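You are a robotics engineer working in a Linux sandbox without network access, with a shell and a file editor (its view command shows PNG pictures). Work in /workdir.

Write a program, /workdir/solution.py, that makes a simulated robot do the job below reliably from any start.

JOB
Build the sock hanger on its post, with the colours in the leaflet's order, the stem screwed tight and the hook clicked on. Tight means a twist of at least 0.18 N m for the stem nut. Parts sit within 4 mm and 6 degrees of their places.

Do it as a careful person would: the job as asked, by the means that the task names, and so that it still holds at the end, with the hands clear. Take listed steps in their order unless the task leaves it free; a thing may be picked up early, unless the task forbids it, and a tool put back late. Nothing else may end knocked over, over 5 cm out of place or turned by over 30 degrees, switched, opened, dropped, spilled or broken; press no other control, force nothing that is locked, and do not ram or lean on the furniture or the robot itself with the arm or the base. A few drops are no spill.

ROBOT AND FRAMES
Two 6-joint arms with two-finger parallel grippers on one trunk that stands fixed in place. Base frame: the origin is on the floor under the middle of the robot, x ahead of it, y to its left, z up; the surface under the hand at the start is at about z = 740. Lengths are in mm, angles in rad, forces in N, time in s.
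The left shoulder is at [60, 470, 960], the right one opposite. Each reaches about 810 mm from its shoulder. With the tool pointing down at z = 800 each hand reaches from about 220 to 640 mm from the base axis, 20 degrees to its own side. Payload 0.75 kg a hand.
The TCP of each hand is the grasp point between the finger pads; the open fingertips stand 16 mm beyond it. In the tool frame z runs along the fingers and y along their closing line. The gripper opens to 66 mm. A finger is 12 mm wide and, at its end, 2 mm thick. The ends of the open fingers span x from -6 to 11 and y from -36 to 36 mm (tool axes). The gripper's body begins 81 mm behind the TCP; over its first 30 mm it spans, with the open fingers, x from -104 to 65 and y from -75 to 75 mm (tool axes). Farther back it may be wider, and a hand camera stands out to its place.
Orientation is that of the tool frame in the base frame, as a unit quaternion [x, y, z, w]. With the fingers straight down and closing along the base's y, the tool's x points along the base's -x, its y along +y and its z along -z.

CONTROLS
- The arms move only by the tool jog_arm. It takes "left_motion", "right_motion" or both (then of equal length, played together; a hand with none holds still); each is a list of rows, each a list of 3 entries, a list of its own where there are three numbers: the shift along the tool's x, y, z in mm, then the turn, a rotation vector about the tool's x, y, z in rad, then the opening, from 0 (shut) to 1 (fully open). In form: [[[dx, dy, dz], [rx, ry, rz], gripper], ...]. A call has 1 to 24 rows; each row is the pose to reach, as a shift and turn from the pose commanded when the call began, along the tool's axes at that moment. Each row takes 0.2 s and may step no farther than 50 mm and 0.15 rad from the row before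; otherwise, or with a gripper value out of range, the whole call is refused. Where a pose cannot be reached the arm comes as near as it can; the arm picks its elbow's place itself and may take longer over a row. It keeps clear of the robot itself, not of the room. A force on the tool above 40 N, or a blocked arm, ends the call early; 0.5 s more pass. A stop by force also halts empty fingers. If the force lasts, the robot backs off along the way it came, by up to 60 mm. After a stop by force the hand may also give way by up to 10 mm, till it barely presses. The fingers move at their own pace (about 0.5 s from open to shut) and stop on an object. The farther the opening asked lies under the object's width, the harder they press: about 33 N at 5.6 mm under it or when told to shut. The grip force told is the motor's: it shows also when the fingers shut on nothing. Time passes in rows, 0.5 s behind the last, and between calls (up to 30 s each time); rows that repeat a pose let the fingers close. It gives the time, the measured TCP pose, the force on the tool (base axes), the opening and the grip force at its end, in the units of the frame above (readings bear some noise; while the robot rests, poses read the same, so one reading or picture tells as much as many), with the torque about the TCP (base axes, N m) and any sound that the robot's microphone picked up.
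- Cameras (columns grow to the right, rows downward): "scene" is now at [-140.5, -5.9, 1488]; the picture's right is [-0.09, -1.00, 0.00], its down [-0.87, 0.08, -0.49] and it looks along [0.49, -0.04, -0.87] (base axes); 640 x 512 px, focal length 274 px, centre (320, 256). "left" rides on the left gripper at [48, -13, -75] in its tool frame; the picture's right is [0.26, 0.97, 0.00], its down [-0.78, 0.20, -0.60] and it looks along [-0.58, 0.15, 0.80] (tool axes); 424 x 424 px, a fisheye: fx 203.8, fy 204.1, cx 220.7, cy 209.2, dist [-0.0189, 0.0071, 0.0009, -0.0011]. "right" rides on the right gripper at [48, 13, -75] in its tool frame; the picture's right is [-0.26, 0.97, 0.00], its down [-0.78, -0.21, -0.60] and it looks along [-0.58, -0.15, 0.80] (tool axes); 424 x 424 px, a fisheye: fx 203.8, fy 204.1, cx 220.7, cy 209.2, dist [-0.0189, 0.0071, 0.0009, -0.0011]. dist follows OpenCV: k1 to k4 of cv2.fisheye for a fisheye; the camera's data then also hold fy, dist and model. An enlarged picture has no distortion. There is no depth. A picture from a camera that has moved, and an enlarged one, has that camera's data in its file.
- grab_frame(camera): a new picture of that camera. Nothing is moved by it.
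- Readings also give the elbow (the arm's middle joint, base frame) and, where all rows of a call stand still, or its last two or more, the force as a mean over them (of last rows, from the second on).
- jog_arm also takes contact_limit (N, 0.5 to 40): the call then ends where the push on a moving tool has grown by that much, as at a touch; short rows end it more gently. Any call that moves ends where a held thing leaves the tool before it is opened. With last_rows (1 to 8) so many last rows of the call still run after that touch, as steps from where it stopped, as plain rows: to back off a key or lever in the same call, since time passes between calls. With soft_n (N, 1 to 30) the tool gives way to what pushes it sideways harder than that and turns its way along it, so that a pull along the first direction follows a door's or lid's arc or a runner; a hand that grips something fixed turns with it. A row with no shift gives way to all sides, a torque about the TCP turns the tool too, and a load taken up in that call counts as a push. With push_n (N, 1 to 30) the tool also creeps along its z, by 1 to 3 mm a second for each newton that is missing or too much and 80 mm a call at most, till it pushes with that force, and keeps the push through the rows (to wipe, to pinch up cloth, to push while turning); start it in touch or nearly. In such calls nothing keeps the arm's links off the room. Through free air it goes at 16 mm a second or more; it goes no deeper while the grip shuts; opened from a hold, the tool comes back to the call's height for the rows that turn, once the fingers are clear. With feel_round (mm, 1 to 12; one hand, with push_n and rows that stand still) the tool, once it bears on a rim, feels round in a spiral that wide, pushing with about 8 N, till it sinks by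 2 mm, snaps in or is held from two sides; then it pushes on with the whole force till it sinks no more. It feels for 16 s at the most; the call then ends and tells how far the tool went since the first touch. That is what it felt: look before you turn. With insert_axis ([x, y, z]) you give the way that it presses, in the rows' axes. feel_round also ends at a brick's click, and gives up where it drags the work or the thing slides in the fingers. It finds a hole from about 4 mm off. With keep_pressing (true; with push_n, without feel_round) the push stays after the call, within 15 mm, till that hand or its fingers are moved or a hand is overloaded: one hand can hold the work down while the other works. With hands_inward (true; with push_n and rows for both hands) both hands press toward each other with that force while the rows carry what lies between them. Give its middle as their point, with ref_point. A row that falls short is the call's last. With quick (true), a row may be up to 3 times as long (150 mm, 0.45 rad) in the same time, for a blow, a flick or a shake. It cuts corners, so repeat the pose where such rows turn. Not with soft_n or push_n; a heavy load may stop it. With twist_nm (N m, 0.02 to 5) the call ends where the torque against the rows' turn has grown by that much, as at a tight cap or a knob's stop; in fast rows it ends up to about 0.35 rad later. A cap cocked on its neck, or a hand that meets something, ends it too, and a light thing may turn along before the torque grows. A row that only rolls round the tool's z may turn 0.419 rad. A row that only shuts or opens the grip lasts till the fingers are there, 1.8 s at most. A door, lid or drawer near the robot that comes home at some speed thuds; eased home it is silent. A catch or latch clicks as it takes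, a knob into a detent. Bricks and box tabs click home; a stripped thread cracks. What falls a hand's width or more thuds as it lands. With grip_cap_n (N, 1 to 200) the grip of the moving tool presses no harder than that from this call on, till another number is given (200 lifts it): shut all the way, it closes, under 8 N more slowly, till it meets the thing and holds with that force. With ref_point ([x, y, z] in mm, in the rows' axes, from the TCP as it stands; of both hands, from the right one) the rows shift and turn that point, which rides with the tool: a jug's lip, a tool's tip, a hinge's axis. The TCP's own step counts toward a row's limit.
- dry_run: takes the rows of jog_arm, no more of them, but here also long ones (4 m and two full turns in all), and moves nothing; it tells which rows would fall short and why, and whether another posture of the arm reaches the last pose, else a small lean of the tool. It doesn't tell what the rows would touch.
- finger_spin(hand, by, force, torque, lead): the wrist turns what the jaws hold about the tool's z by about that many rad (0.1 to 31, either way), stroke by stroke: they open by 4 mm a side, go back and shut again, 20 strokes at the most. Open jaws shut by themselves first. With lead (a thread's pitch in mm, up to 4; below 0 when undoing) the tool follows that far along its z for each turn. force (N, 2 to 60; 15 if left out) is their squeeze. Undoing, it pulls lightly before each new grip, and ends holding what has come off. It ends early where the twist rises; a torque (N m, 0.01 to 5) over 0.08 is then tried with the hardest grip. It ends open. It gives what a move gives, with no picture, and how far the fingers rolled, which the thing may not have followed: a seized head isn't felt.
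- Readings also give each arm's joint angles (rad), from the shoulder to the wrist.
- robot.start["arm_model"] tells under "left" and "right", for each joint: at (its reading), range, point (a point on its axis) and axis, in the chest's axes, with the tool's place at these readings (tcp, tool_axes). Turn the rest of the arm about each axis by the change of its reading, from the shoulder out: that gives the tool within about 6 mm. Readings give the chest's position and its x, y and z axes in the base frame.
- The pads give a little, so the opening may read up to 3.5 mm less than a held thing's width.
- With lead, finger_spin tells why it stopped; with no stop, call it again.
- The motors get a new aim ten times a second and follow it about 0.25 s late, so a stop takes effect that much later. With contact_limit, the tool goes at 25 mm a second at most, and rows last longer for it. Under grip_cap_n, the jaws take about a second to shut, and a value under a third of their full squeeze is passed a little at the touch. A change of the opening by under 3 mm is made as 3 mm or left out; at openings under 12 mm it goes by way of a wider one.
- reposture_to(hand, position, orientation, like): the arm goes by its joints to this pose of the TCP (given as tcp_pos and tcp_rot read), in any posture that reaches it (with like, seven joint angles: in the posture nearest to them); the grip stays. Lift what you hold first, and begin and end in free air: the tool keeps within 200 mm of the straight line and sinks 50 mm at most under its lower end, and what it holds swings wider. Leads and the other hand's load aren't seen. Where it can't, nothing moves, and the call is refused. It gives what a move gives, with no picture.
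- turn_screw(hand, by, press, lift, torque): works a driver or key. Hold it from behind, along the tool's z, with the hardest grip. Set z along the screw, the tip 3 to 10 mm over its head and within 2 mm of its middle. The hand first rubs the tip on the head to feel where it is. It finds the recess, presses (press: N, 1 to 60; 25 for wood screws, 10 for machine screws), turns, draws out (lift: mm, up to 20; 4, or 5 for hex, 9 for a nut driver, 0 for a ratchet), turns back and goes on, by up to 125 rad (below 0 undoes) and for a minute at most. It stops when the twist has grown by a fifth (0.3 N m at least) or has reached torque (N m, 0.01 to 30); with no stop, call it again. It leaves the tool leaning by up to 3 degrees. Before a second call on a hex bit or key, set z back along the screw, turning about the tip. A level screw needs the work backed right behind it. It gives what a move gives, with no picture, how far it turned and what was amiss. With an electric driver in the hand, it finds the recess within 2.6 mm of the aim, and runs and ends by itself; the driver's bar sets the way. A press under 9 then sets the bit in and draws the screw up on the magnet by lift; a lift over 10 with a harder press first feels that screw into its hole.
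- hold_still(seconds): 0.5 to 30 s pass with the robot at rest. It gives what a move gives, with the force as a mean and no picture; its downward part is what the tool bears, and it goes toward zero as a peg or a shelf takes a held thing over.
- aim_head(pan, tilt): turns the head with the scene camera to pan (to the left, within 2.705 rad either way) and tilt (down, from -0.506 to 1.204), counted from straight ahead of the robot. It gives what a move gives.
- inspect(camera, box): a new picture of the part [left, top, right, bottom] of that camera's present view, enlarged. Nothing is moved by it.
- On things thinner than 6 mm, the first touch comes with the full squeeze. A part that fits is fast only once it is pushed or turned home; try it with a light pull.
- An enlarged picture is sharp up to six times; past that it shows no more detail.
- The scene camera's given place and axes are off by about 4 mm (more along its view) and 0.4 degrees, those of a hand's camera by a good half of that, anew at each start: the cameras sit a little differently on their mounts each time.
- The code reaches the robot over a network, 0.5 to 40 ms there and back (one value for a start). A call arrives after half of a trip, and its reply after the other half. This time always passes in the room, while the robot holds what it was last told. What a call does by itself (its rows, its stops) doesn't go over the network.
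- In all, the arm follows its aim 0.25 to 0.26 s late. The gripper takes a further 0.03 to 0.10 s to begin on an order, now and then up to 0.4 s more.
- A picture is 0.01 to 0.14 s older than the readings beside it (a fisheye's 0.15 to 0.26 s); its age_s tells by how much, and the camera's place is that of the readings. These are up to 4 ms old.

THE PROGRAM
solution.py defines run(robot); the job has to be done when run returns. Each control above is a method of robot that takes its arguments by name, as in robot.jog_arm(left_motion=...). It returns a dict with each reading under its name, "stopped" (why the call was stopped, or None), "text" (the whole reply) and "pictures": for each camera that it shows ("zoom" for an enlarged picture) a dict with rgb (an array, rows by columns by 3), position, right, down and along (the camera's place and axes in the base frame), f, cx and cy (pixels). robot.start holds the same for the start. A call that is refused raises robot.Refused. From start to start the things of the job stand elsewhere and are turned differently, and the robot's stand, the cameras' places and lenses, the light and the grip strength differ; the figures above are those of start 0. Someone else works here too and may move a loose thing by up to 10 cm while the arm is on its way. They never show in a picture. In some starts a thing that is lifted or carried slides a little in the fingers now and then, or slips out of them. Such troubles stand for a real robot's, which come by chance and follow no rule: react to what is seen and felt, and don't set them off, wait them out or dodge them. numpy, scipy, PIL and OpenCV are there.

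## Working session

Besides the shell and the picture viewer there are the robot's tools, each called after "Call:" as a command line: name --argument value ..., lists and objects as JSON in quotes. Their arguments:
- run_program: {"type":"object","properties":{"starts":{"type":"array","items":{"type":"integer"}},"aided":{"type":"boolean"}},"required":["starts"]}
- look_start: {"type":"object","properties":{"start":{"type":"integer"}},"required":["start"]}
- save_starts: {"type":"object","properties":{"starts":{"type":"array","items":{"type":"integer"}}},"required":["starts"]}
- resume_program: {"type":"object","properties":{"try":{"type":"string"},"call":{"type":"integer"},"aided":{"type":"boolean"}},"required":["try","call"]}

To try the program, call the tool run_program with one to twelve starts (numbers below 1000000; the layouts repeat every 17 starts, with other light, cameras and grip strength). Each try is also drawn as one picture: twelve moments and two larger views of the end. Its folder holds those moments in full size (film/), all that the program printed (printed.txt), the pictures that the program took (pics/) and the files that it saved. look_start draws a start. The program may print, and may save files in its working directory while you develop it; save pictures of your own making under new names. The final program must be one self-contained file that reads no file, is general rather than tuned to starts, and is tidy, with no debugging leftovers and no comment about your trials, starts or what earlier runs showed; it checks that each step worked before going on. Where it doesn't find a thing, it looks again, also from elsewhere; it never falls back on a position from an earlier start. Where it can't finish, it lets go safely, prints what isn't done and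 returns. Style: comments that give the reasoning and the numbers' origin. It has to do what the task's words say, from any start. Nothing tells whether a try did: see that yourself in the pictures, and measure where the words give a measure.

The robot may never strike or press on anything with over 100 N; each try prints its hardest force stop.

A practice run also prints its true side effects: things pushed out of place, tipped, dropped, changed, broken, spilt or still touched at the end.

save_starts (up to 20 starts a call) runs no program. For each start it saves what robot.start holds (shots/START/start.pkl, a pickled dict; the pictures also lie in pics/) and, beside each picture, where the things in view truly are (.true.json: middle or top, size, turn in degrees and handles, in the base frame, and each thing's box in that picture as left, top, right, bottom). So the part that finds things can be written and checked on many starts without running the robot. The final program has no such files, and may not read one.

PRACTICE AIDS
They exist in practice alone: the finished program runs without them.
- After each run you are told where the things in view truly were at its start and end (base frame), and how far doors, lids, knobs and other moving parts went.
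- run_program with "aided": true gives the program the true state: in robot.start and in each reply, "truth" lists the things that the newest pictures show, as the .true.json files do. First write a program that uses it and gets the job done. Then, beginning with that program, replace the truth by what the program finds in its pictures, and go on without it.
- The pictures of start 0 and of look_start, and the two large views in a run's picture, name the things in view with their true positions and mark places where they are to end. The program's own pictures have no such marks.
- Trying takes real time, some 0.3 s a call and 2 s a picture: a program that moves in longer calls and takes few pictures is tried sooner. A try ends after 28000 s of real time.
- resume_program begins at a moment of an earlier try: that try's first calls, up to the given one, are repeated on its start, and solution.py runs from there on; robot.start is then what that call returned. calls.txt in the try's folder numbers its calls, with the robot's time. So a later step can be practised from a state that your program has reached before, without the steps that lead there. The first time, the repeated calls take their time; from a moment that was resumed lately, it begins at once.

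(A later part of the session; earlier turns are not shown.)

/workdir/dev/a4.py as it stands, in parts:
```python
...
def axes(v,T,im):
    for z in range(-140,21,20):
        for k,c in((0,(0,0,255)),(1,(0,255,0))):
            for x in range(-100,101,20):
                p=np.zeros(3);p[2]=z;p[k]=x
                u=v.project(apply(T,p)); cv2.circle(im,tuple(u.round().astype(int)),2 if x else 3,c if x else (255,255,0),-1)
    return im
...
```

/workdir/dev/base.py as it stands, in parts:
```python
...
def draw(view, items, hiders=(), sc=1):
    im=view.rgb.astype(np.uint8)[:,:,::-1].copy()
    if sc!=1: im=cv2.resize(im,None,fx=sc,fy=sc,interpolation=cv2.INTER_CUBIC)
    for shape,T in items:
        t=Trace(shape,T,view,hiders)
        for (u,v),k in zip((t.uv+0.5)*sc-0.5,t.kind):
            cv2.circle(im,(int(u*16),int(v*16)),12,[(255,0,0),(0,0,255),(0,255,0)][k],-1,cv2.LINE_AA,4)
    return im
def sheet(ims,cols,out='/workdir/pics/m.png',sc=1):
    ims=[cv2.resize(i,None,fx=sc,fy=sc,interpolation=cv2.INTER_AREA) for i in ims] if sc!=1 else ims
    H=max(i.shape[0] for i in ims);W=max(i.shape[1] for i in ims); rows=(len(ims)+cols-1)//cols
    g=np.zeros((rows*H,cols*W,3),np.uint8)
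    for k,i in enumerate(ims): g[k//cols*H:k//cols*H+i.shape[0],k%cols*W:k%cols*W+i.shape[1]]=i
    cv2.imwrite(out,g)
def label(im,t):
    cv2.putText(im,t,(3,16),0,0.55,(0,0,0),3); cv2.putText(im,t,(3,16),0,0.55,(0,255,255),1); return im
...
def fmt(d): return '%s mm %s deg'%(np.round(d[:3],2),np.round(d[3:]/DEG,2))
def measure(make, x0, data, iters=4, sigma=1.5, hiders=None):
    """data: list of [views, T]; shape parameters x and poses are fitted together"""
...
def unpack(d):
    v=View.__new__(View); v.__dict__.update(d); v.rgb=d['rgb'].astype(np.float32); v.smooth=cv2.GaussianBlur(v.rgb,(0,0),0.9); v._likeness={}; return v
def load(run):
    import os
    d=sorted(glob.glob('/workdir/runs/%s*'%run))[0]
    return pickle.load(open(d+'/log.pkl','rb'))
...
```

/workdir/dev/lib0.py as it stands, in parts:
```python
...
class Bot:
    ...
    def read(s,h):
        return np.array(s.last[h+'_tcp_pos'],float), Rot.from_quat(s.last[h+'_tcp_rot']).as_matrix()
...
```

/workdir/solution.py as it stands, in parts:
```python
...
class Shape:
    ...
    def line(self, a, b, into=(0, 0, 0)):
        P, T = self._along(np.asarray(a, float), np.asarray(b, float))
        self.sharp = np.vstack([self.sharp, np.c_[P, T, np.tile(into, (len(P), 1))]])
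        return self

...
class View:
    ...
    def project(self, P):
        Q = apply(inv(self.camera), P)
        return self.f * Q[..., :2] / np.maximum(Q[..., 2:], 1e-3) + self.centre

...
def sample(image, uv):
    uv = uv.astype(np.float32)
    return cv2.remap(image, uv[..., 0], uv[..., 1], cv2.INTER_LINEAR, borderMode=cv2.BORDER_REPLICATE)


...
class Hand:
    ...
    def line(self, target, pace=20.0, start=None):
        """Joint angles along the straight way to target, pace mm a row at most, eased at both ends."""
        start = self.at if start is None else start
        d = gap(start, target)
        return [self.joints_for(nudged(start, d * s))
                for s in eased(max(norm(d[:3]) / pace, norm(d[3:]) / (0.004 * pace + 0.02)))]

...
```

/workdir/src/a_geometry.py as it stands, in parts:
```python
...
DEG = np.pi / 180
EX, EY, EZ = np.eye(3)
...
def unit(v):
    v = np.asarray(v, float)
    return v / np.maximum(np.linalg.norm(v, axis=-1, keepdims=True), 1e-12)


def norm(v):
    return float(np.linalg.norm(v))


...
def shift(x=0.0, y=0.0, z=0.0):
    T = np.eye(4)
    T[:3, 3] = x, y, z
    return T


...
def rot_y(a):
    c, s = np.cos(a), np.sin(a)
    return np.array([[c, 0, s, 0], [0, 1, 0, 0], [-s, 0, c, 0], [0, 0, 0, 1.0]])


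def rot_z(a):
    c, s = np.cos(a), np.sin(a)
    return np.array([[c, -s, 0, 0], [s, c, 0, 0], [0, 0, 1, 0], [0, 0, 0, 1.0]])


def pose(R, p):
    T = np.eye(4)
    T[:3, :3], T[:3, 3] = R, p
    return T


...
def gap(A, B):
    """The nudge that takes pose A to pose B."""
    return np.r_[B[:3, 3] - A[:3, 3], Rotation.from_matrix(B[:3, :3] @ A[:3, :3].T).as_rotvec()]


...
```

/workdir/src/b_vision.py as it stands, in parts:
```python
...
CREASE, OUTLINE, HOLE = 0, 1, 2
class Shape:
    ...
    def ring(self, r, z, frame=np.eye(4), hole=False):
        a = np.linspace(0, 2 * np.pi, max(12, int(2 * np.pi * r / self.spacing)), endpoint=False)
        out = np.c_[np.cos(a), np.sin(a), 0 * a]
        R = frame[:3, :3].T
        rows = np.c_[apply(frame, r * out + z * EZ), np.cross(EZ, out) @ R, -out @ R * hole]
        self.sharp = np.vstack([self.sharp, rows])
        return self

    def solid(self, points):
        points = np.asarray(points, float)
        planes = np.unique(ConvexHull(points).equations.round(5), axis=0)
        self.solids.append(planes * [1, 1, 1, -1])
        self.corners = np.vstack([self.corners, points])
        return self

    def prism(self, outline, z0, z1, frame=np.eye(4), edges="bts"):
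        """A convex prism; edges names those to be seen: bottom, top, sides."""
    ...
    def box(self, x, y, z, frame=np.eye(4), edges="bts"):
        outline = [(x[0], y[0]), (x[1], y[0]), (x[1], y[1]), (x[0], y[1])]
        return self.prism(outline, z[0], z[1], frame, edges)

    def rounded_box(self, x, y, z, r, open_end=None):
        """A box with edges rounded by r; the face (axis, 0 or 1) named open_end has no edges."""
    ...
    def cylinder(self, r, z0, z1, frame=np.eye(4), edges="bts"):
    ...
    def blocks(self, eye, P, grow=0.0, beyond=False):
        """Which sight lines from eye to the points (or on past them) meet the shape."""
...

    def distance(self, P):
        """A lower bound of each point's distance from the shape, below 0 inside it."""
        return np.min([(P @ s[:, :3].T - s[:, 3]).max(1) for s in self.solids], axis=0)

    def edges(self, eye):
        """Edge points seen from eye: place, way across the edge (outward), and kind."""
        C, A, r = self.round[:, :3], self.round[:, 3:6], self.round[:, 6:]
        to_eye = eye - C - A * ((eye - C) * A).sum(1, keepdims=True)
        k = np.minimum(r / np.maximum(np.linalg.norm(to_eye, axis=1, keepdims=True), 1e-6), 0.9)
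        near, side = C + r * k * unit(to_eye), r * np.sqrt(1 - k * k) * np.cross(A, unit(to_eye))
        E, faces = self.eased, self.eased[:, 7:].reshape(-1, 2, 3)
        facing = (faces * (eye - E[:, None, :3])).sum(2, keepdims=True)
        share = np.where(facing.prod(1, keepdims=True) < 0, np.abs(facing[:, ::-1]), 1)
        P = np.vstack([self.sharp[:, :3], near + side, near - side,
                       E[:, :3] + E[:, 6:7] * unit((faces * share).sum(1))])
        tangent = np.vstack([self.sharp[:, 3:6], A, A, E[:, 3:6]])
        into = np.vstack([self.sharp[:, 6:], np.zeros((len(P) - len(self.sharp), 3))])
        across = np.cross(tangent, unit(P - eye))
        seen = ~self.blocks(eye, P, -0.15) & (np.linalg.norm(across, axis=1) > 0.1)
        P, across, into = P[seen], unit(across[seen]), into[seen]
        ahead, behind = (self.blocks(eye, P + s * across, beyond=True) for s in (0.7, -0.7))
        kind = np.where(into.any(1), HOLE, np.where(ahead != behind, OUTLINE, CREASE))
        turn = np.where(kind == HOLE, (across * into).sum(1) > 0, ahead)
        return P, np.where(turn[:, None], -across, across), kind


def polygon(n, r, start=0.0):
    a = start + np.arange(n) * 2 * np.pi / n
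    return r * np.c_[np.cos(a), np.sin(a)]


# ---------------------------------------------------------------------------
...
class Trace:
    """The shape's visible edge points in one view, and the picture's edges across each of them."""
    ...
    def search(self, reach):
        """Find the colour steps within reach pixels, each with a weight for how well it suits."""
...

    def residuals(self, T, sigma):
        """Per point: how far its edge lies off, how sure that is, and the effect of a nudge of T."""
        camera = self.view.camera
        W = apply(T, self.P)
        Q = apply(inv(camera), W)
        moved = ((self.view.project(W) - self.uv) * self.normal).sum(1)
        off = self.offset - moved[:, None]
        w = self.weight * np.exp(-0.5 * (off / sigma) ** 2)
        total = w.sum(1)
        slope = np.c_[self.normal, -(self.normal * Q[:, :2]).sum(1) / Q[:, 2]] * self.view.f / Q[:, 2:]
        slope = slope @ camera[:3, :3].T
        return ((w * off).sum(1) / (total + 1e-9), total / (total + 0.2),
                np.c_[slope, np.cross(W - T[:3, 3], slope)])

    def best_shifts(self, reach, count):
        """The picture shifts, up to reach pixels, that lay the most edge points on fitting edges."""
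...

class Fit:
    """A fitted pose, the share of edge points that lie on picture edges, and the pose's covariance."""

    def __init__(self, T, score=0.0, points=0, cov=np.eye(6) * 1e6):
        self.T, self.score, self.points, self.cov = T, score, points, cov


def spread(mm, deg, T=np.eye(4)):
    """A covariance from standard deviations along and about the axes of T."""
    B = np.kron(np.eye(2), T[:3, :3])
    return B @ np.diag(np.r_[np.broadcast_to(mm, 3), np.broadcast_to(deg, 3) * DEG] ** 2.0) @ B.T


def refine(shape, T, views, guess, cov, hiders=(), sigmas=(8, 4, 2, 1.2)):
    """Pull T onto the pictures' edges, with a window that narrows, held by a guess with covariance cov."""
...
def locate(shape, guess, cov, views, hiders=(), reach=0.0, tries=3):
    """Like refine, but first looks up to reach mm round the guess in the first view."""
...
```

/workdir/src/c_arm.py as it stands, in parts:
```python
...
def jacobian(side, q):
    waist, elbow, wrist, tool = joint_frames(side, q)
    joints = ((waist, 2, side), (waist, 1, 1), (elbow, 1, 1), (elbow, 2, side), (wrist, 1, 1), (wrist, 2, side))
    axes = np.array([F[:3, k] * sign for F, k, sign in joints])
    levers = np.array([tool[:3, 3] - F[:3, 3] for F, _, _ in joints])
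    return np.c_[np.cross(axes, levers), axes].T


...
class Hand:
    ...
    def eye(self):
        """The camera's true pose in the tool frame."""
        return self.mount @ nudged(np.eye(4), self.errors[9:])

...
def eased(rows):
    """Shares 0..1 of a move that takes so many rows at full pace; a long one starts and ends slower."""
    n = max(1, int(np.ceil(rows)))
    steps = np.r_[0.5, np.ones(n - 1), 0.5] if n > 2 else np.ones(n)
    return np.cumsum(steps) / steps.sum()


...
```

View /workdir/pics/m.png

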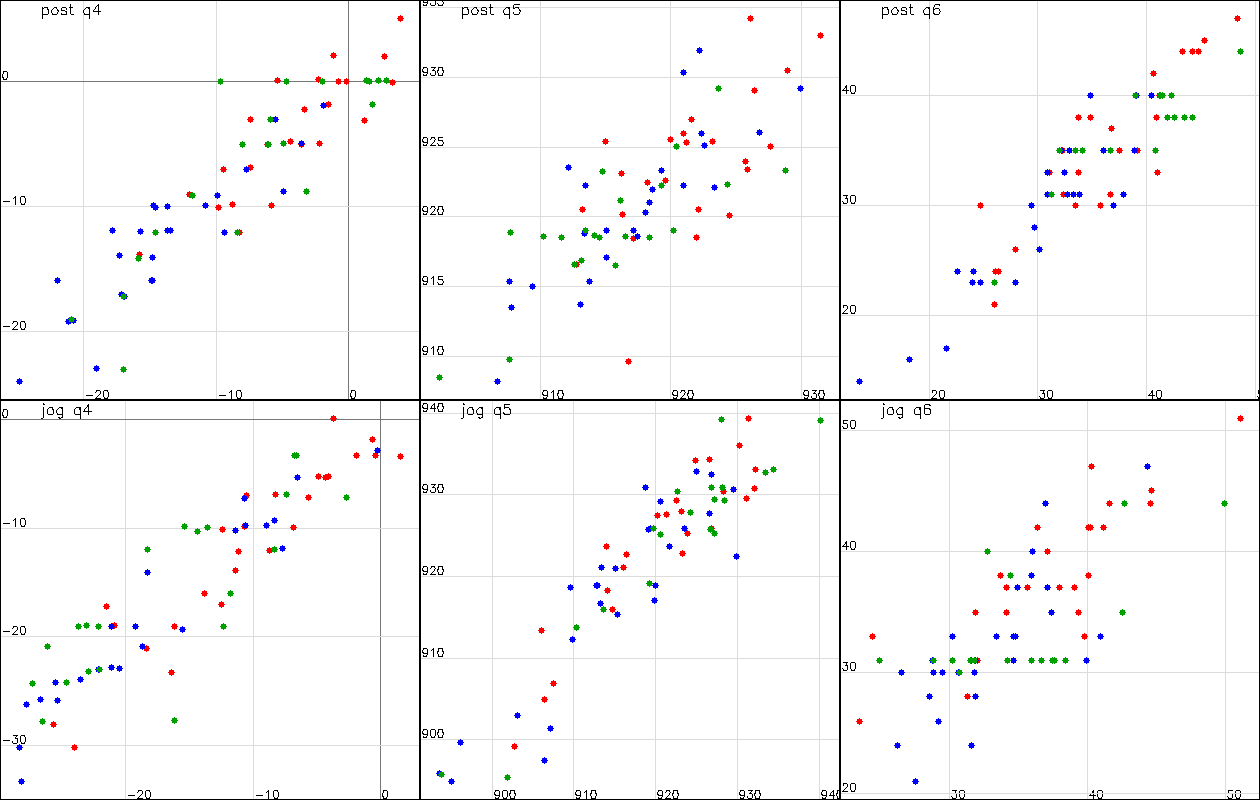

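```bash
cd /workdir && ls -l --time-style=full-iso runs/011_start0/ | head; ls -l --time-style=full-iso solution.py; python3 - <<'E'
exec(open('dev/base.py').read())
import collections
for s in range(17):
    seen={}
    for k in ('scene','left','right'):
        for t in json.load(open('shots/%d/pics/000_%s.true.json'%(s,k)))['things']:
            seen[(t['name'],tuple(t['centre']))]=t
    print(s,' | '.join('%s %s y%d t%d'%(n.split()[-1],np.array(t['centre'],int),t['yaw'],t['tilt']) for (n,c),t in sorted(seen.items()) if 'peg arm' not in n))
E
cat > dev/a13.py <<'E'
exec(open('/workdir/dev/base.py').read())
L=load('006')
ims=[]
for tag,c,z,R in (('nut',(301,-145),752,45),('hook',(652,-121),745,60),('disc',(576,58),742,50)):
  for e in L:
    if e['tag']==tag:
        v=unpack(e['view']); n=460; s=2*R/n
        g=np.stack(np.meshgrid(np.arange(n),np.arange(n)),-1)*s-R
        P=np.stack([c[0]-g[...,1],c[1]-g[...,0],np.full((n,n),z)],-1)
        im=sample(v.rgb,v.project(P))[:,:,::-1].astype(np.uint8).copy()
        for k in np.arange(-60,61,10):
            p=int((k+R)/s); cv2.line(im,(p,0),(p,n),(0,0,0) if k==0 else (90,90,90)); cv2.line(im,(0,p),(n,p),(0,0,0) if k==0 else (90,90,90))
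        ims.append(label(im,tag+str(v.camera[:3,3].round())))
sheet(ims,4)
E
python3 dev/a13.py
```

```text
total 1232
-rw-r--r-- 1 agent agent    4408 1970-01-01 00:00:00.000000000 +0000 calls.txt
drwxr-xr-x 2 agent agent    4096 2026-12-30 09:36:11.488024844 +0000 film
-rw-r--r-- 1 agent agent 1084688 1970-01-01 00:00:00.000000000 +0000 film.png
-rw-r--r-- 1 agent agent  119656 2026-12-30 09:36:03.484641750 +0000 log.pkl
drwxr-xr-x 2 agent agent    4096 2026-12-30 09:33:34.604620832 +0000 pics
-rw-r--r-- 1 agent agent       0 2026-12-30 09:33:34.578412904 +0000 printed.txt
-rw-r--r-- 1 agent agent   34726 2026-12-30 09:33:34.294905081 +0000 solution.py
-rw-r--r-- 1 agent agent 34726 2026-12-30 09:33:17.564221794 +0000 solution.py
0 rack [352 258 774] y-95 t0 | rack [ 355 -347  774] y-95 t0 | hub [430   0 831] y-90 t0 | disc [576  58 749] y-144 t0 | board [ 515 -310  751] y-90 t0 | nut [ 301 -145  754] y4 t90 | hook [ 652 -121  747] y-64 t95
1 rack [329 290 774] y-90 t0 | rack [ 369 -369  774] y-59 t0 | hub [480   0 831] y-90 t0 | disc [524 317 749] y51 t0 | nut [ 318 -123  754] y-171 t90 | hook [ 553 -116  747] y-89 t95
2 rack [312 156 774] y-92 t0 | rack [ 331 -463  774] y-75 t0 | hub [ 430 -100  831] y-90 t0 | disc [566 158 749] y89 t0 | board [ 509 -330  751] y-102 t0 | nut [ 293 -272  754] y0 t90 | hook [ 520 -223  749] y39 t89
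3 rack [ 448 -306  774] y-93 t0 | rack [476 306 774] y-54 t0 | hub [530 -50 831] y-90 t0 | disc [386 -39 749] y41 t0 | board [ 686 -319  751] y-90 t0 | nut [ 725 -416  754] y66 t90 | hook [ 522 -158  747] y-103 t95
4 rack [ 345 -255  774] y-75 t0 | rack [390 280 774] y-86 t0 | hub [480  50 831] y-90 t0 | disc [563 191 749] y75 t0 | board [ 565 -260  751] y-90 t0 | nut [ 406 -121  754] y173 t90 | hook [ 532 -397  747] y134 t95
5 rack [ 381 -273  774] y-93 t0 | rack [426 368 774] y-115 t0 | hub [530  50 831] y-90 t0 | disc [590 183 749] y163 t0 | nut [ 637 -377  754] y-96 t90 | hook [ 481 -127  747] y91 t95
6 rack [ 388 -362  774] y-95 t0 | rack [393 239 774] y-96 t0 | hub [480   0 831] y-90 t0 | disc [612 243 749] y113 t0 | nut [ 484 -156  754] y3 t90 | hook [ 609 -213  747] y80 t95
7 rack [ 346 -272  774] y-80 t0 | rack [414 352 774] y-68 t0 | hub [480  50 831] y-90 t0 | disc [596 165 749] y-121 t0 | nut [614 -59 754] y161 t90 | hook [ 532 -313  753] y-39 t103
8 rack [416 255 774] y-87 t0 | rack [ 425 -349  774] y-70 t0 | hub [530   0 831] y-90 t0 | disc [717 340 749] y-150 t0 | board [ 615 -310  751] y-90 t0 | nut [647  73 754] y-157 t90 | hook [ 483 -215  747] y-117 t95
9 rack [367 201 774] y-63 t0 | rack [ 377 -299  774] y-104 t0 | hub [480 -50 831] y-90 t0 | disc [542 262 749] y73 t0 | nut [ 416 -490  754] y43 t90 | hook [ 694 -259  747] y130 t95
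10 rack [ 325 -336  774] y-92 t0 | rack [397 303 774] y-84 t0 | hub [430   0 831] y-90 t0 | disc [539  67 749] y26 t0 | board [ 515 -310  751] y-90 t0 | nut [ 534 -447  754] y63 t90 | hook [ 290 -162  747] y129 t95
11 rack [ 333 -285  774] y-92 t0 | rack [336 329 774] y-91 t0 | hub [480  50 831] y-90 t0 | disc [615 296 749] y-81 t0 | board [ 606 -196  751] y-78 t0 | nut [ 314 -405  754] y112 t90 | hook [ 572 -201  753] y87 t85
12 rack [338 344 774] y-94 t0 | rack [ 343 -273  774] y-93 t0 | hub [430  50 831] y-90 t0 | leaflet [749 -19 873] y-95 t0 | disc [511 306 749] y91 t0 | board [ 515 -260  751] y-90 t0 | nut [ 274 -101  754] y-113 t90 | hook [343 -70 747] y-47 t95
13 rack [ 348 -221  774] y-98 t0 | rack [410 223 774] y-68 t0 | hub [480  50 831] y-90 t0 | disc [640 174 749] y55 t0 | nut [ 537 -110  754] y-51 t90 | hook [ 658 -314  747] y-113 t95
14 rack [ 444 -273  774] y-91 t0 | rack [449 220 774] y-96 t0 | hub [480 -50 831] y-90 t0 | disc [368  -6 749] y137 t0 | nut [ 324 -228  754] y34 t90 | hook [ 575 -275  751] y-128 t101
15 rack [395 291 774] y-91 t0 | rack [ 446 -383  774] y-82 t0 | hub [530 -50 831] y-90 t0 | disc [562 304 749] y172 t0 | board [ 618 -325  751] y-105 t0 | nut [ 624 -209  754] y54 t90 | hook [ 712 -383  747] y-1 t95
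16 rack [ 370 -398  774] y-126 t0 | rack [451 260 774] y-105 t0 | hub [480 -50 831] y-90 t0 | disc [683 247 749] y77 t0 | nut [ 446 -135  754] y-37 t90 | hook [ 579 -188  747] y2 t95
```

View /workdir/pics/m.png

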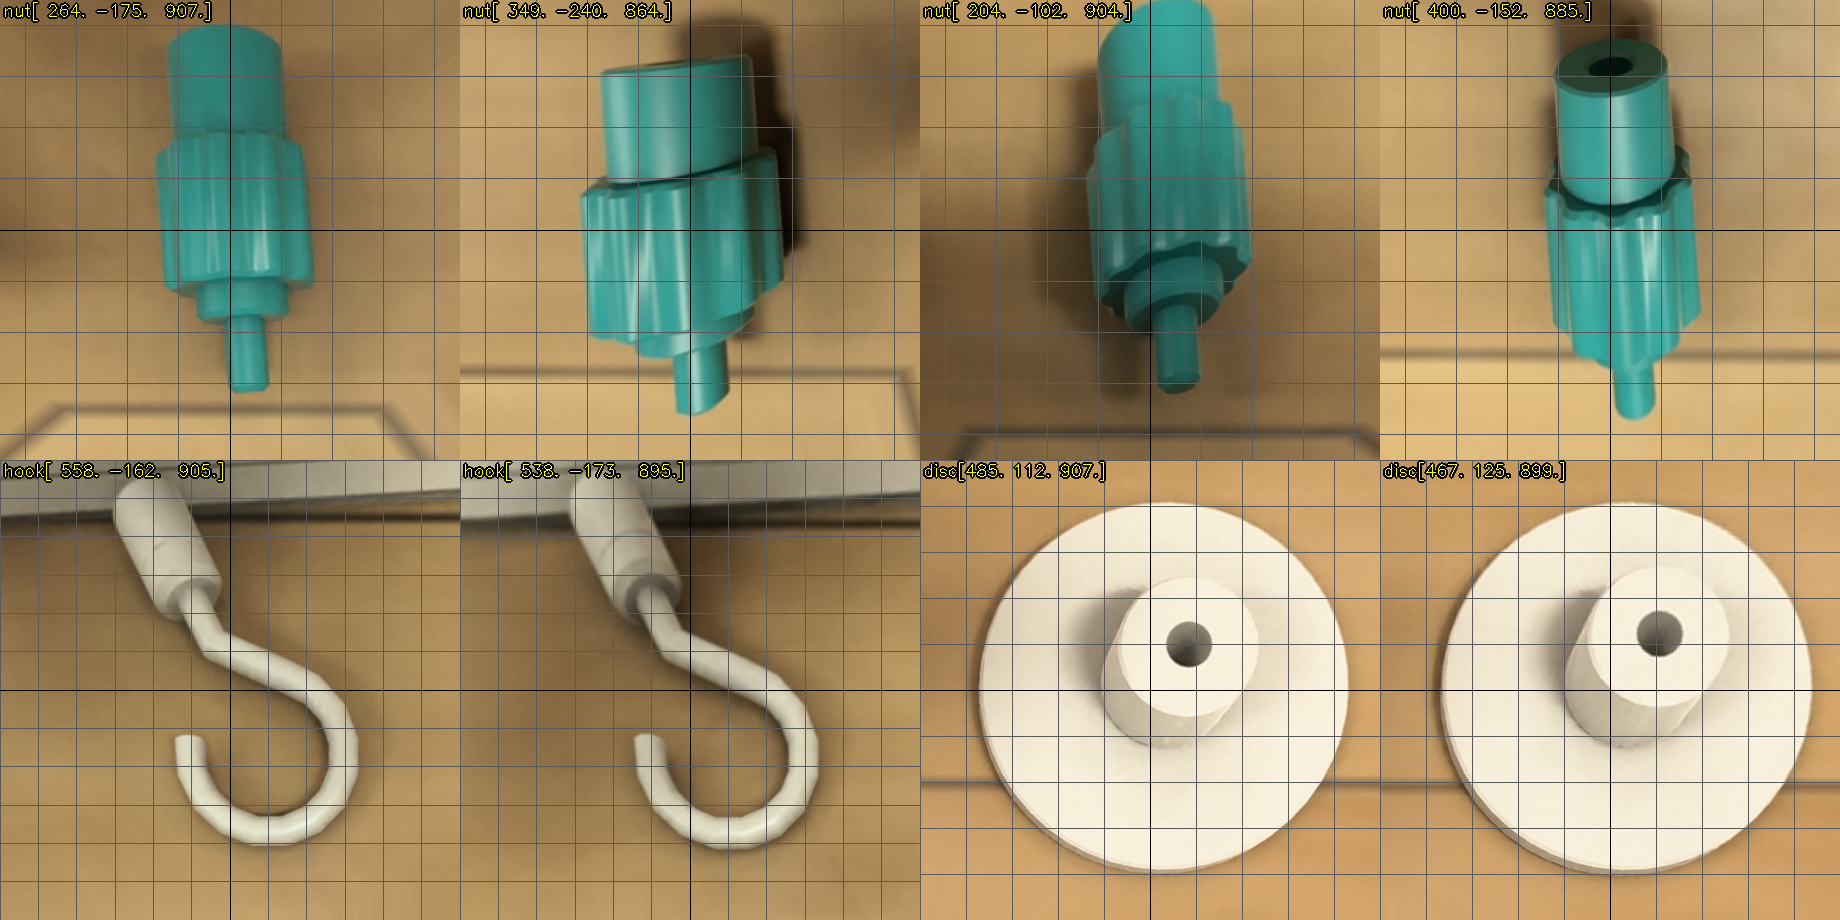

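```bash
cd /workdir && cat > dev/a14.py <<'E'
exec(open('/workdir/dev/base.py').read())
L=load('006'); Z=[e for e in L if e['tag']=='hub'][0]; print(Z.keys(), Z['hub'][:3,3] if 'hub' in Z else '')
dz=-2
def nut(p):
    s=Shape('teal',1.0)
    s.cylinder(p[0],0,p[1],edges='bs').cylinder(p[2],p[1],p[3],edges='s').cylinder(p[4],p[3],p[5],edges='ts').cylinder(p[6],p[5],p[7],edges='ts')
    s.ring(p[2]-.5,p[1]).ring(p[2]-.5,p[3]).ring(p[8],0,hole=True)
    return s
def hook(p):
    s=Shape('white',1.0)
    s.cylinder(p[0],0,p[1])
    a=np.linspace(p[5],p[6],10)*DEG
    W=np.vstack([[0,0,p[1]],[0,0,p[2]],np.c_[p[4]*np.sin(a),0*a,p[3]-p[4]*np.cos(a)]])
    for a,b in zip(W,W[1:]):
        z=unit(b-a); s.cylinder(p[7],0,norm(b-a),pose(np.c_[np.cross(EY,z),EY,z],a),'s')
    return s
def disc(p):
    s=Shape('white',1.5)
    s.cylinder(p[0],0,p[1],edges='bt').cylinder(p[2],p[1],p[3],edges='ts').ring(p[4],p[3],hole=True)
    return s
ims=[]
for tag,make,p,T in (('nut',nut,[11,20,14,46,8,52,3.9,66,4.3],shift(301,-146,754+dz)@rot_z(184*DEG)@rot_y(90*DEG)@shift(z=-33)),
                     ('hook',hook,[8.5,22,33,67,20.5,55,305,3.6],shift(652,-122,747+dz)@rot_z(206*DEG)@rot_y(93*DEG)@rot_z(90*DEG)@shift(z=-45)),
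                     ('disc',disc,[40,3,14,18,4.5],shift(576,55,740+dz))):
    S=make(p); data=[]
    for e in L:
        if e['tag']==tag:
            v=unpack(e['view']); cov=spread([4,4,.5],[2,2,3] if tag!='disc' else [.3,.3,.01])
            f=locate(S,T,cov,[v],reach=8); print(tag,'%.2f'%f.score,fmt(gap(T,f.T))); data.append([[v],f.T,cov])
    p=measure(make,p,data,iters=5)
    for d in data:
        ims.append(draw(d[0][0],[(make(p),d[1])])); print(d[1][:3,3],refine(make(p),d[1],d[0],d[1],d[2]).score)
sheet(ims,4)
E
python3 dev/a14.py
```

```text
dict_keys(['tag', 'view', 'R', 'L', 'w']) 
nut 0.59 [ 1.36 -0.32  0.7 ] mm [ 0.   -0.18  0.15] deg
nut 0.52 [-0.97  1.85 -0.84] mm [-0.2   1.44  1.03] deg
nut 0.52 [ 2.32 -2.26  0.24] mm [ 0.03 -0.4   0.18] deg
nut 0.48 [-0.18 -1.34  1.24] mm [ 0.04 -0.63  0.07] deg
x [10.81 20.44 14.31 46.14  8.42 52.04  3.85 66.02  3.71] sd [0.03 0.06 0.03 0.1  0.05 0.11 0.03 0.14 0.12]
[ 335.5  -144.02  752.91] 0.6360978217534943
[ 332.37 -139.6   749.28] 0.5759451207976954
[ 335.86 -145.49  753.04] 0.5683604887486666
[ 334.07 -145.07  753.97] 0.4851483861351005
hook 0.61 [3.3  1.62 0.62] mm [2.4  0.81 0.65] deg
hook 0.67 [3.28 2.01 0.22] mm [2.04 0.41 0.75] deg
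x [  9.19  21.95  35.94  66.64  20.57  60.48 302.32   3.75] sd [0.05 0.2  0.24 0.31 0.07 0.81 0.85 0.02]
[ 696.26 -100.8   748.04] 0.7598182086533377
[ 696.46 -100.37  747.53] 0.7531036151597054
disc 0.76 [ 1.32 -0.16  0.27] mm [-0.35 -0.1   0.  ] deg
disc 0.77 [ 1.43 -0.9   0.18] mm [-0.34 -0.1   0.  ] deg
x [40.4   2.33 14.1  16.68  4.48] sd [0.07 0.09 0.07 0.1  0.06]
[577.97  54.43 738.06] 0.7785901855292413
[578.07  53.67 738.18] 0.7751371860937583
```

View /workdir/pics/m.png

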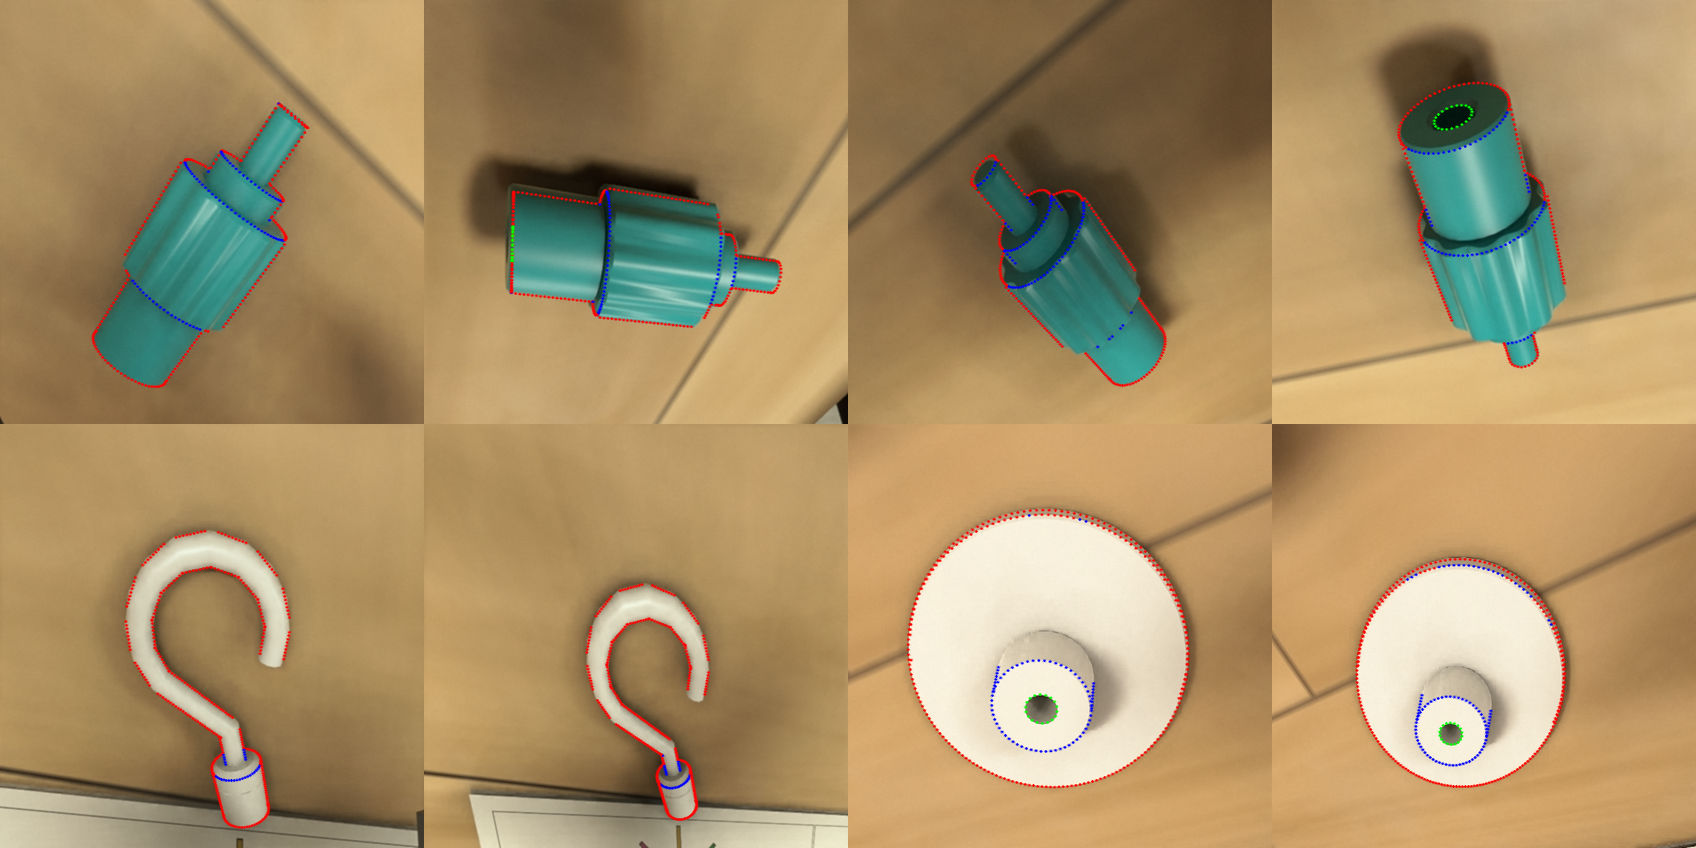

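```bash
cd /workdir && cat > dev/a9.py <<'E'
exec(open('/workdir/dev/base.py').read())
L=load('011'); E=[e for e in L if e['tag']=='post']
np.set_printoptions(precision=1)
u=np.array([(e['aim']-e['q']) for e in E]); 
W=np.array([np.r_[e['F'],np.array(e['M'])*1000] for e in E]); J=jacobian(1,E[0]['q'])
tau=W@J/1000
X=np.c_[u,np.ones(len(u))]
B=np.linalg.lstsq(X,tau,rcond=None)[0]; print('tau per lead (rows lead j, cols tau j)'); print(B); print('res',np.round((tau-X@B).std(0),2), np.round(tau.std(0),2))
print(np.round(np.corrcoef(tau.T),2).tolist())
print(W.std(0))
E
python3 dev/a9.py
```

```text
tau per lead (rows lead j, cols tau j)
[[ -27.1  -65.4 -117.1  -22.1  -63.1   -6.9]
 [  -2.6  -84.4   64.6    0.1   75.8    0.2]
 [  15.1 -172.6 -333.2    3.7 -180.2    0.3]
 [   8.1   43.2   67.1   -8.4   22.8   -6.6]
 [  25.9  -96.5 -237.     9.4 -142.7    2.1]
 [  40.5   -2.6  -12.5   -1.8  -11.    -7.3]
 [   0.1   -2.5   -1.3    0.1   -0.1    0. ]]
res [0.2 0.5 1.  0.1 0.5 0. ] [0.3 1.1 1.9 0.1 1.1 0. ]
[[1.0, -0.23, -0.26, 0.65, -0.24, -0.19], [-0.23, 1.0, 0.63, -0.24, 0.39, -0.12], [-0.26, 0.63, 1.0, -0.24, 0.95, -0.12], [0.65, -0.24, -0.24, 1.0, -0.22, 0.59], [-0.24, 0.39, 0.95, -0.22, 1.0, -0.12], [-0.19, -0.12, -0.12, 0.59, -0.12, 1.0]]
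[  3.7   4.9   2.  180.6 137.1  31.3]
```

```bash
cd /workdir && cat > src/a_geometry.py <<'E'
import itertools

import cv2
import numpy as np
from scipy.optimize import least_squares
from scipy.spatial import ConvexHull
from scipy.spatial.transform import Rotation

DEG = np.pi / 180
EX, EY, EZ = np.eye(3)


class Trouble(Exception):
    """A step did not work."""


# ---------------------------------------------------------------------------
# Poses: 4 x 4 matrices (or stacks of them), mm and rad
# ---------------------------------------------------------------------------

def unit(v):
    v = np.asarray(v, float)
    return v / np.maximum(np.linalg.norm(v, axis=-1, keepdims=True), 1e-12)


def norm(v):
    return float(np.linalg.norm(v))


def wrap(angle):
    return (angle + np.pi) % (2 * np.pi) - np.pi


def heading(v):
    return np.arctan2(v[..., 1], v[..., 0])


def polar(r, angle, z=0.0):
    return np.array([r * np.cos(angle), r * np.sin(angle), z])


def shift(x=0.0, y=0.0, z=0.0):
    T = np.eye(4)
    T[:3, 3] = x, y, z
    return T


def rot(axis, angle):
    T = np.zeros(np.shape(angle) + (4, 4)) + np.eye(4)
    i, j = (axis + 1) % 3, (axis + 2) % 3
    T[..., i, i] = T[..., j, j] = np.cos(angle)
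    T[..., j, i] = np.sin(angle)
    T[..., i, j] = -T[..., j, i]
    return T


def rot_x(angle):
    return rot(0, angle)


def rot_y(angle):
    return rot(1, angle)


def rot_z(angle):
    return rot(2, angle)


def pose(R, p):
    T = np.eye(4)
    T[:3, :3], T[:3, 3] = R, p
    return T


def inv(T):
    return np.linalg.inv(T)


def apply(T, P):
    return np.asarray(P, float) @ T[:3, :3].T + T[:3, 3]


def rotvec(T):
    return Rotation.from_matrix(T[:3, :3]).as_rotvec()


def rotmat(v):
    return cv2.Rodrigues(np.array(v, float))[0]


def nudged(T, d, centre=None):
    """T shifted by d[:3] and turned by d[3:] about a centre (its own origin), in the outer axes."""
    R, centre = rotmat(d[3:]), T[:3, 3] if centre is None else centre
    return pose(R @ T[:3, :3], centre + R @ (T[:3, 3] - centre) + d[:3])


def gap(A, B):
    """The nudge that takes pose A to pose B."""
    return np.r_[B[:3, 3] - A[:3, 3], rotvec(B @ inv(A))]


def angle_between(a, b):
    return float(np.arccos(np.clip(unit(a) @ unit(b), -1, 1)))
E
python3 - <<'E'
s=open('src/b_vision.py').read()
a=s.index('    def distance(self, P):'); b=s.index('def polygon(')
s=s[:a]+'''    def edges(self, eye):
        """Edge points seen from eye: place, way across the edge (outward), and kind."""
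        C, A, r = self.round[:, :3], self.round[:, 3:6], self.round[:, 6:]
        to_eye = eye - C - A * ((eye - C) * A).sum(1, keepdims=True)
        k = np.minimum(r / np.maximum(np.linalg.norm(to_eye, axis=1, keepdims=True), 1e-6), 0.9)
        near, side = C + r * k * unit(to_eye), r * np.sqrt(1 - k * k) * np.cross(A, unit(to_eye))
        # A glossy face seen at under 11 degrees mirrors the room: the colour ends where it begins.
        facing = (self.eased[:, 7:].reshape(-1, 2, 3) * unit(eye - self.eased[:, None, :3])).sum(2)
        E, facing = self.eased[facing.max(1) > 0.2], facing[facing.max(1) > 0.2][..., None]
        faces = E[:, 7:].reshape(-1, 2, 3)
        share = np.where(facing.prod(1, keepdims=True) < 0, np.abs(facing[:, ::-1]), 1)
        P = np.vstack([self.sharp[:, :3], near + side, near - side,
                       E[:, :3] + E[:, 6:7] * unit((faces * share).sum(1))])
        tangent = np.vstack([self.sharp[:, 3:6], A, A, E[:, 3:6]])
        into, mirror = np.zeros((2, len(P), 3))
        into[:len(self.sharp)] = self.sharp[:, 6:]
        mirror[len(P) - len(E):] = (faces * ((facing > 0) & (facing <= 0.2))).sum(1)
        across = np.cross(tangent, unit(P - eye))
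        seen = ~self.blocks(eye, P, -0.15) & (np.linalg.norm(across, axis=1) > 0.1)
        P, across, into, mirror = P[seen], unit(across[seen]), into[seen], mirror[seen]
        ahead, behind = (self.blocks(eye, P + s * across, beyond=True) for s in (0.7, -0.7))
        kind = np.where(into.any(1), HOLE, np.where((ahead != behind) | mirror.any(1), OUTLINE, CREASE))
        turn = np.where((into - mirror).any(1), (across * (into - mirror)).sum(1) > 0, ahead)
        return P, np.where(turn[:, None], -across, across), kind


'''+s[b:]
s=s.replace('''    def residuals(self, T, sigma):
        """Per point: how far its edge lies off, how sure that is, and the effect of a nudge of T."""''','''    def residuals(self, T, sigma, centre):
        """Per point: how far its edge lies off, how sure that is, and the effect of a nudge of T."""''')
s=s.replace("np.cross(W - T[:3, 3], slope)","np.cross(W - centre, slope)")
a=s.index('class Fit:')
s=s[:a]+'''def spread(mm, deg, T=np.eye(4), centre=None):
    """The covariance of a nudge about a centre, from standard deviations along and about T's axes."""
    B = np.kron(np.eye(2), T[:3, :3])
    if centre is not None:
        B[:3, 3:] = np.cross(B[3:, 3:].T, centre - T[:3, 3]).T
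    return B @ np.diag(np.r_[np.broadcast_to(mm, 3), np.broadcast_to(deg, 3) * DEG] ** 2.0) @ B.T


def adjust(bodies, hiders, views, covs, centre, start=None, sigmas=(8, 4, 2, 1.2)):
    """Find the nudges about a centre that lay the bodies' edges on the pictures' edges.

    There is one unknown nudge for each covariance in covs. Bodies and hiders are (shape, pose,
    mix) and views (view, mix), where mix tells which of the nudges move that thing. The window
    in which edges count narrows from round to round. Returns the nudges, their information
    matrix and, by body and view, the share of the edge points that fit and their number.
    """
    n = len(covs)
    prior = np.zeros((6 * n, 6 * n))
    for k, cov in enumerate(covs):
        prior[6 * k:6 * k + 6, 6 * k:6 * k + 6] = np.linalg.inv(cov)
    x = np.zeros((n, 6)) if start is None else np.array(start, float)
    for sigma in sigmas:
        traces = []
        for v, (view, riding) in enumerate(views):
            things = [(shape, nudged(T, np.subtract(mix, riding) @ x, centre)) for shape, T, mix in bodies + hiders]
            for b, (shape, T, mix) in enumerate(bodies):
                trace = Trace(*things[b], view, things[:b] + things[b + 1:])
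                if len(trace.P) > 5:
                    trace.search(int(3 * sigma) + 2)
                    traces.append((b, v, trace, T, np.subtract(mix, riding)))
        shares, counts = np.zeros((2, len(bodies), len(views)))
        for _ in range(5):
            H, g = prior.copy(), -prior @ x.ravel()
            for b, v, trace, T, mix in traces:
                off, sure, J = trace.residuals(nudged(T, mix @ x, centre), sigma, centre)
                J = np.kron(mix[None], J)
                # Errors along an edge go together: a view counts as some 40 independent points.
                w = sure * min(1.0, 40 / len(off)) / (0.5 * sigma) ** 2
                H += J.T @ (J * w[:, None])
                g += J.T @ (w * off)
                counts[b, v] = (trace.kind != CREASE).sum()
                shares[b, v] = sure[trace.kind != CREASE].sum() / (counts[b, v] + 5)
            x = x + np.linalg.solve(H, g).reshape(n, 6)
    return x, H, shares, counts


class Fit:
    """A fitted pose, the share of its edge points that lie on picture edges, and their number."""

    def __init__(self, T, score, points):
        self.T, self.score, self.points = T, score, points


def refine(shape, guess, cov, views, hiders=(), start=np.zeros(6), sigmas=(8, 4, 2, 1.2)):
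    """Fit one shape to pictures whose cameras are taken as known; cov is how unsure the guess is."""
    x, _, shares, counts = adjust([(shape, guess, [1])], [(s, T, [0]) for s, T in hiders],
                                  [(view, [0]) for view in views], [cov], guess[:3, 3], [start], sigmas)
    return Fit(nudged(guess, x[0]), float((shares * counts).sum() / max(counts.sum(), 1)), int(counts.sum()))


def locate(shape, guess, cov, views, hiders=(), reach=0.0, tries=3):
    """Like refine, but first looks up to reach mm round the guess in the first view."""
    view, starts = views[0], [np.zeros(6)]
    trace = Trace(shape, guess, view, hiders)
    if reach and len(trace.P) > 5:
        per_px = apply(inv(view.camera) @ guess, trace.P.mean(0))[2] / view.f
        # Each shift in the picture is made by the likeliest nudge that gives it.
        across = np.c_[view.camera[:3, :2].T, np.zeros((2, 3))]
        gain = cov @ across.T @ np.linalg.inv(across @ cov @ across.T)
        starts = [gain @ s * per_px for s in trace.best_shifts(reach / per_px, tries)]
    return max((refine(shape, guess, cov, views, hiders, start) for start in starts),
               key=lambda fit: fit.score * min(1.0, fit.points / max(1, 0.5 * len(trace.P))) ** 0.5)
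'''
open('src/b_vision.py','w').write(s)
E
cat > src/d_parts.py <<'E'


# ---------------------------------------------------------------------------
# The parts; their sizes are fitted to enlarged pictures from several sides
# ---------------------------------------------------------------------------

TABLE = 740.0
HUB_LEVEL = 823.0             # the hub's top face, which is the origin of its frame
SOCKET_RADIUS, SOCKET_HALF = 30.55, 6.27
BOSS_TOP, STUD_RADIUS, STUD_TOP = 14.4, 3.85, 48.0
# A peg arm's origin lies on its tenon's axis, level with the bar's underside; x runs along the bar.
BAR_END, BAR_TOP, BAR_HALF, TENON = 138.0, 14.0, 6.0, 22.0
# Disc, nut and hook have their origin at the mouth of their hole and z along it.
DISC_RADIUS, DISC_PLATE, DISC_BOSS, DISC_TOP = 40.0, 3.6, 14.0, 18.0
NUT_RADIUS, NUT_BODY, NUT_COLLAR, NUT_TOP = 14.2, (20.0, 46.0), 52.0, 66.0
CAP_RADIUS, CAP_TOP, WIRE_RADIUS = 9.0, 22.0, 3.7
COLOURS = ("blue", "green", "yellow", "pink")


def hub_shape():
    hub = Shape("white")
    hub.prism(polygon(8, 41 / np.cos(22.5 * DEG), 22.5 * DEG), -20, 0, edges="ts")
    hub.cylinder(15.9, 0, BOSS_TOP).cylinder(STUD_RADIUS, BOSS_TOP, STUD_TOP, edges="st")
    for k in range(8):
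        square = polygon(4, SOCKET_HALF * 2 ** 0.5, 45 * DEG) + [SOCKET_RADIUS, 0]
        square = apply(rot_z(k * 45 * DEG), np.c_[square, np.zeros(4)])
        for a, b in zip(square, np.roll(square, 1, 0)):
            hub.line(a, b, unit(square.mean(0) - (a + b) / 2))
    return hub


def post_shape():
    """The cup that holds the hub, and the foot plate under it, in the hub's frame."""
    post = Shape("wood").prism(polygon(8, 50 / np.cos(22.5 * DEG), 22.5 * DEG), -83, -20, edges="")
    return post.box((-56, 56), (-56, 56), (-83, -72), edges="")


def arm_shape(colour):
    arm = Shape(colour, 1.2)
    arm.rounded_box((-BAR_HALF, BAR_END), (-BAR_HALF, BAR_HALF), (0, BAR_TOP), 0.8)
    arm.rounded_box((-BAR_HALF, BAR_HALF), (-BAR_HALF, BAR_HALF), (-TENON, 1.5), 0.8, (2, 1))
    for x in (69, 123):                                   # the two clothes pegs
        arm.box((x - 7, x + 7), (-10, 10), (-58, -3), edges="")
    return arm


def disc_shape():
    disc = Shape("white").cylinder(DISC_RADIUS, 0, DISC_PLATE, edges="bt")
    return disc.cylinder(DISC_BOSS, DISC_PLATE, DISC_TOP, edges="ts").ring(4.4, DISC_TOP, hole=True)


def nut_shape():
    nut = Shape("teal", 1.0).cylinder(10.9, 0, NUT_BODY[0], edges="bs").ring(3.8, 0, hole=True)
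    nut.cylinder(NUT_RADIUS, *NUT_BODY, edges="s").ring(13.7, NUT_BODY[0]).ring(13.7, NUT_BODY[1])
    return nut.cylinder(8.4, NUT_BODY[1], NUT_COLLAR, edges="ts").cylinder(3.9, NUT_COLLAR, NUT_TOP, edges="ts")


def hook_shape():
    """The wire leaves the cap along z, bends off towards x and curls back over the axis."""
    hook = Shape("white", 1.0).cylinder(CAP_RADIUS, 0, CAP_TOP)
    a = np.linspace(60, 302, 10) * DEG
    wire = np.vstack([CAP_TOP * EZ, 35.7 * EZ, np.c_[20.4 * np.sin(a), 0 * a, 66.5 - 20.4 * np.cos(a)]])
    for a, b in zip(wire, wire[1:]):
        along = unit(b - a)
        hook.cylinder(WIRE_RADIUS, 0, norm(b - a), pose(np.c_[np.cross(EY, along), EY, along], a), "s")
    return hook


def gripper_shape(width):
    """Fingers, rail, wrist and both cameras in the tool frame, as the other hand's camera shows them."""
    gripper = Shape("white", halo=1.5)
    levels = ((16, (-1, 6), (0, 2)), (-55, (-30, 26), (6.8, 28)), (-75, (-30, 26), (6.8, 35)))
    for s in (1, -1):
        gripper.solid([(x, s * (width / 2 + y), z) for z, xs, ys in levels for x in xs for y in ys])
    gripper.box((-24, 24), (-77, 77), (-104, -77), edges="")
    gripper.box((-42, 30), (-40, 40), (-200, -77), edges="")
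    gripper.box((-112, -42), (-24, 24), (-142, -90), edges="")
    return gripper.box((30, 64), (-25, 25), (-100, -78), edges="")


HUB, POST, DISC, NUT, HOOK = hub_shape(), post_shape(), disc_shape(), nut_shape(), hook_shape()
ARMS = {colour: arm_shape(colour) for colour in COLOURS}
E
python3 - <<'E'
exec(open('/workdir/dev/base.py').read())
L=load('007'); e=[e for e in L if e['tag']=='side']
held=shift(16,0,19-0)@rot_y(np.pi); G=gripper_shape(10.8); ims=[]
for k in (0,2,4):
    v=unpack(e[k]['view']); f=locate(ARMS['blue'],e[k]['R']@held,spread(5,2),[v],[(G,e[k]['R'])],reach=8); print(f.score)
    im=draw(v,[(ARMS['blue'],f.T)])
    for c in ARMS['blue'].corners[-16:]:
        u=v.project(apply(f.T,c)); cv2.circle(im,(int(u[0]),int(u[1])),2,(0,255,255),-1)
    ims.append(im)
sheet(ims,3,sc=1.4)
E
```

```text
0.8091792956714194
0.7790596608712511
0.7095030488675835
```

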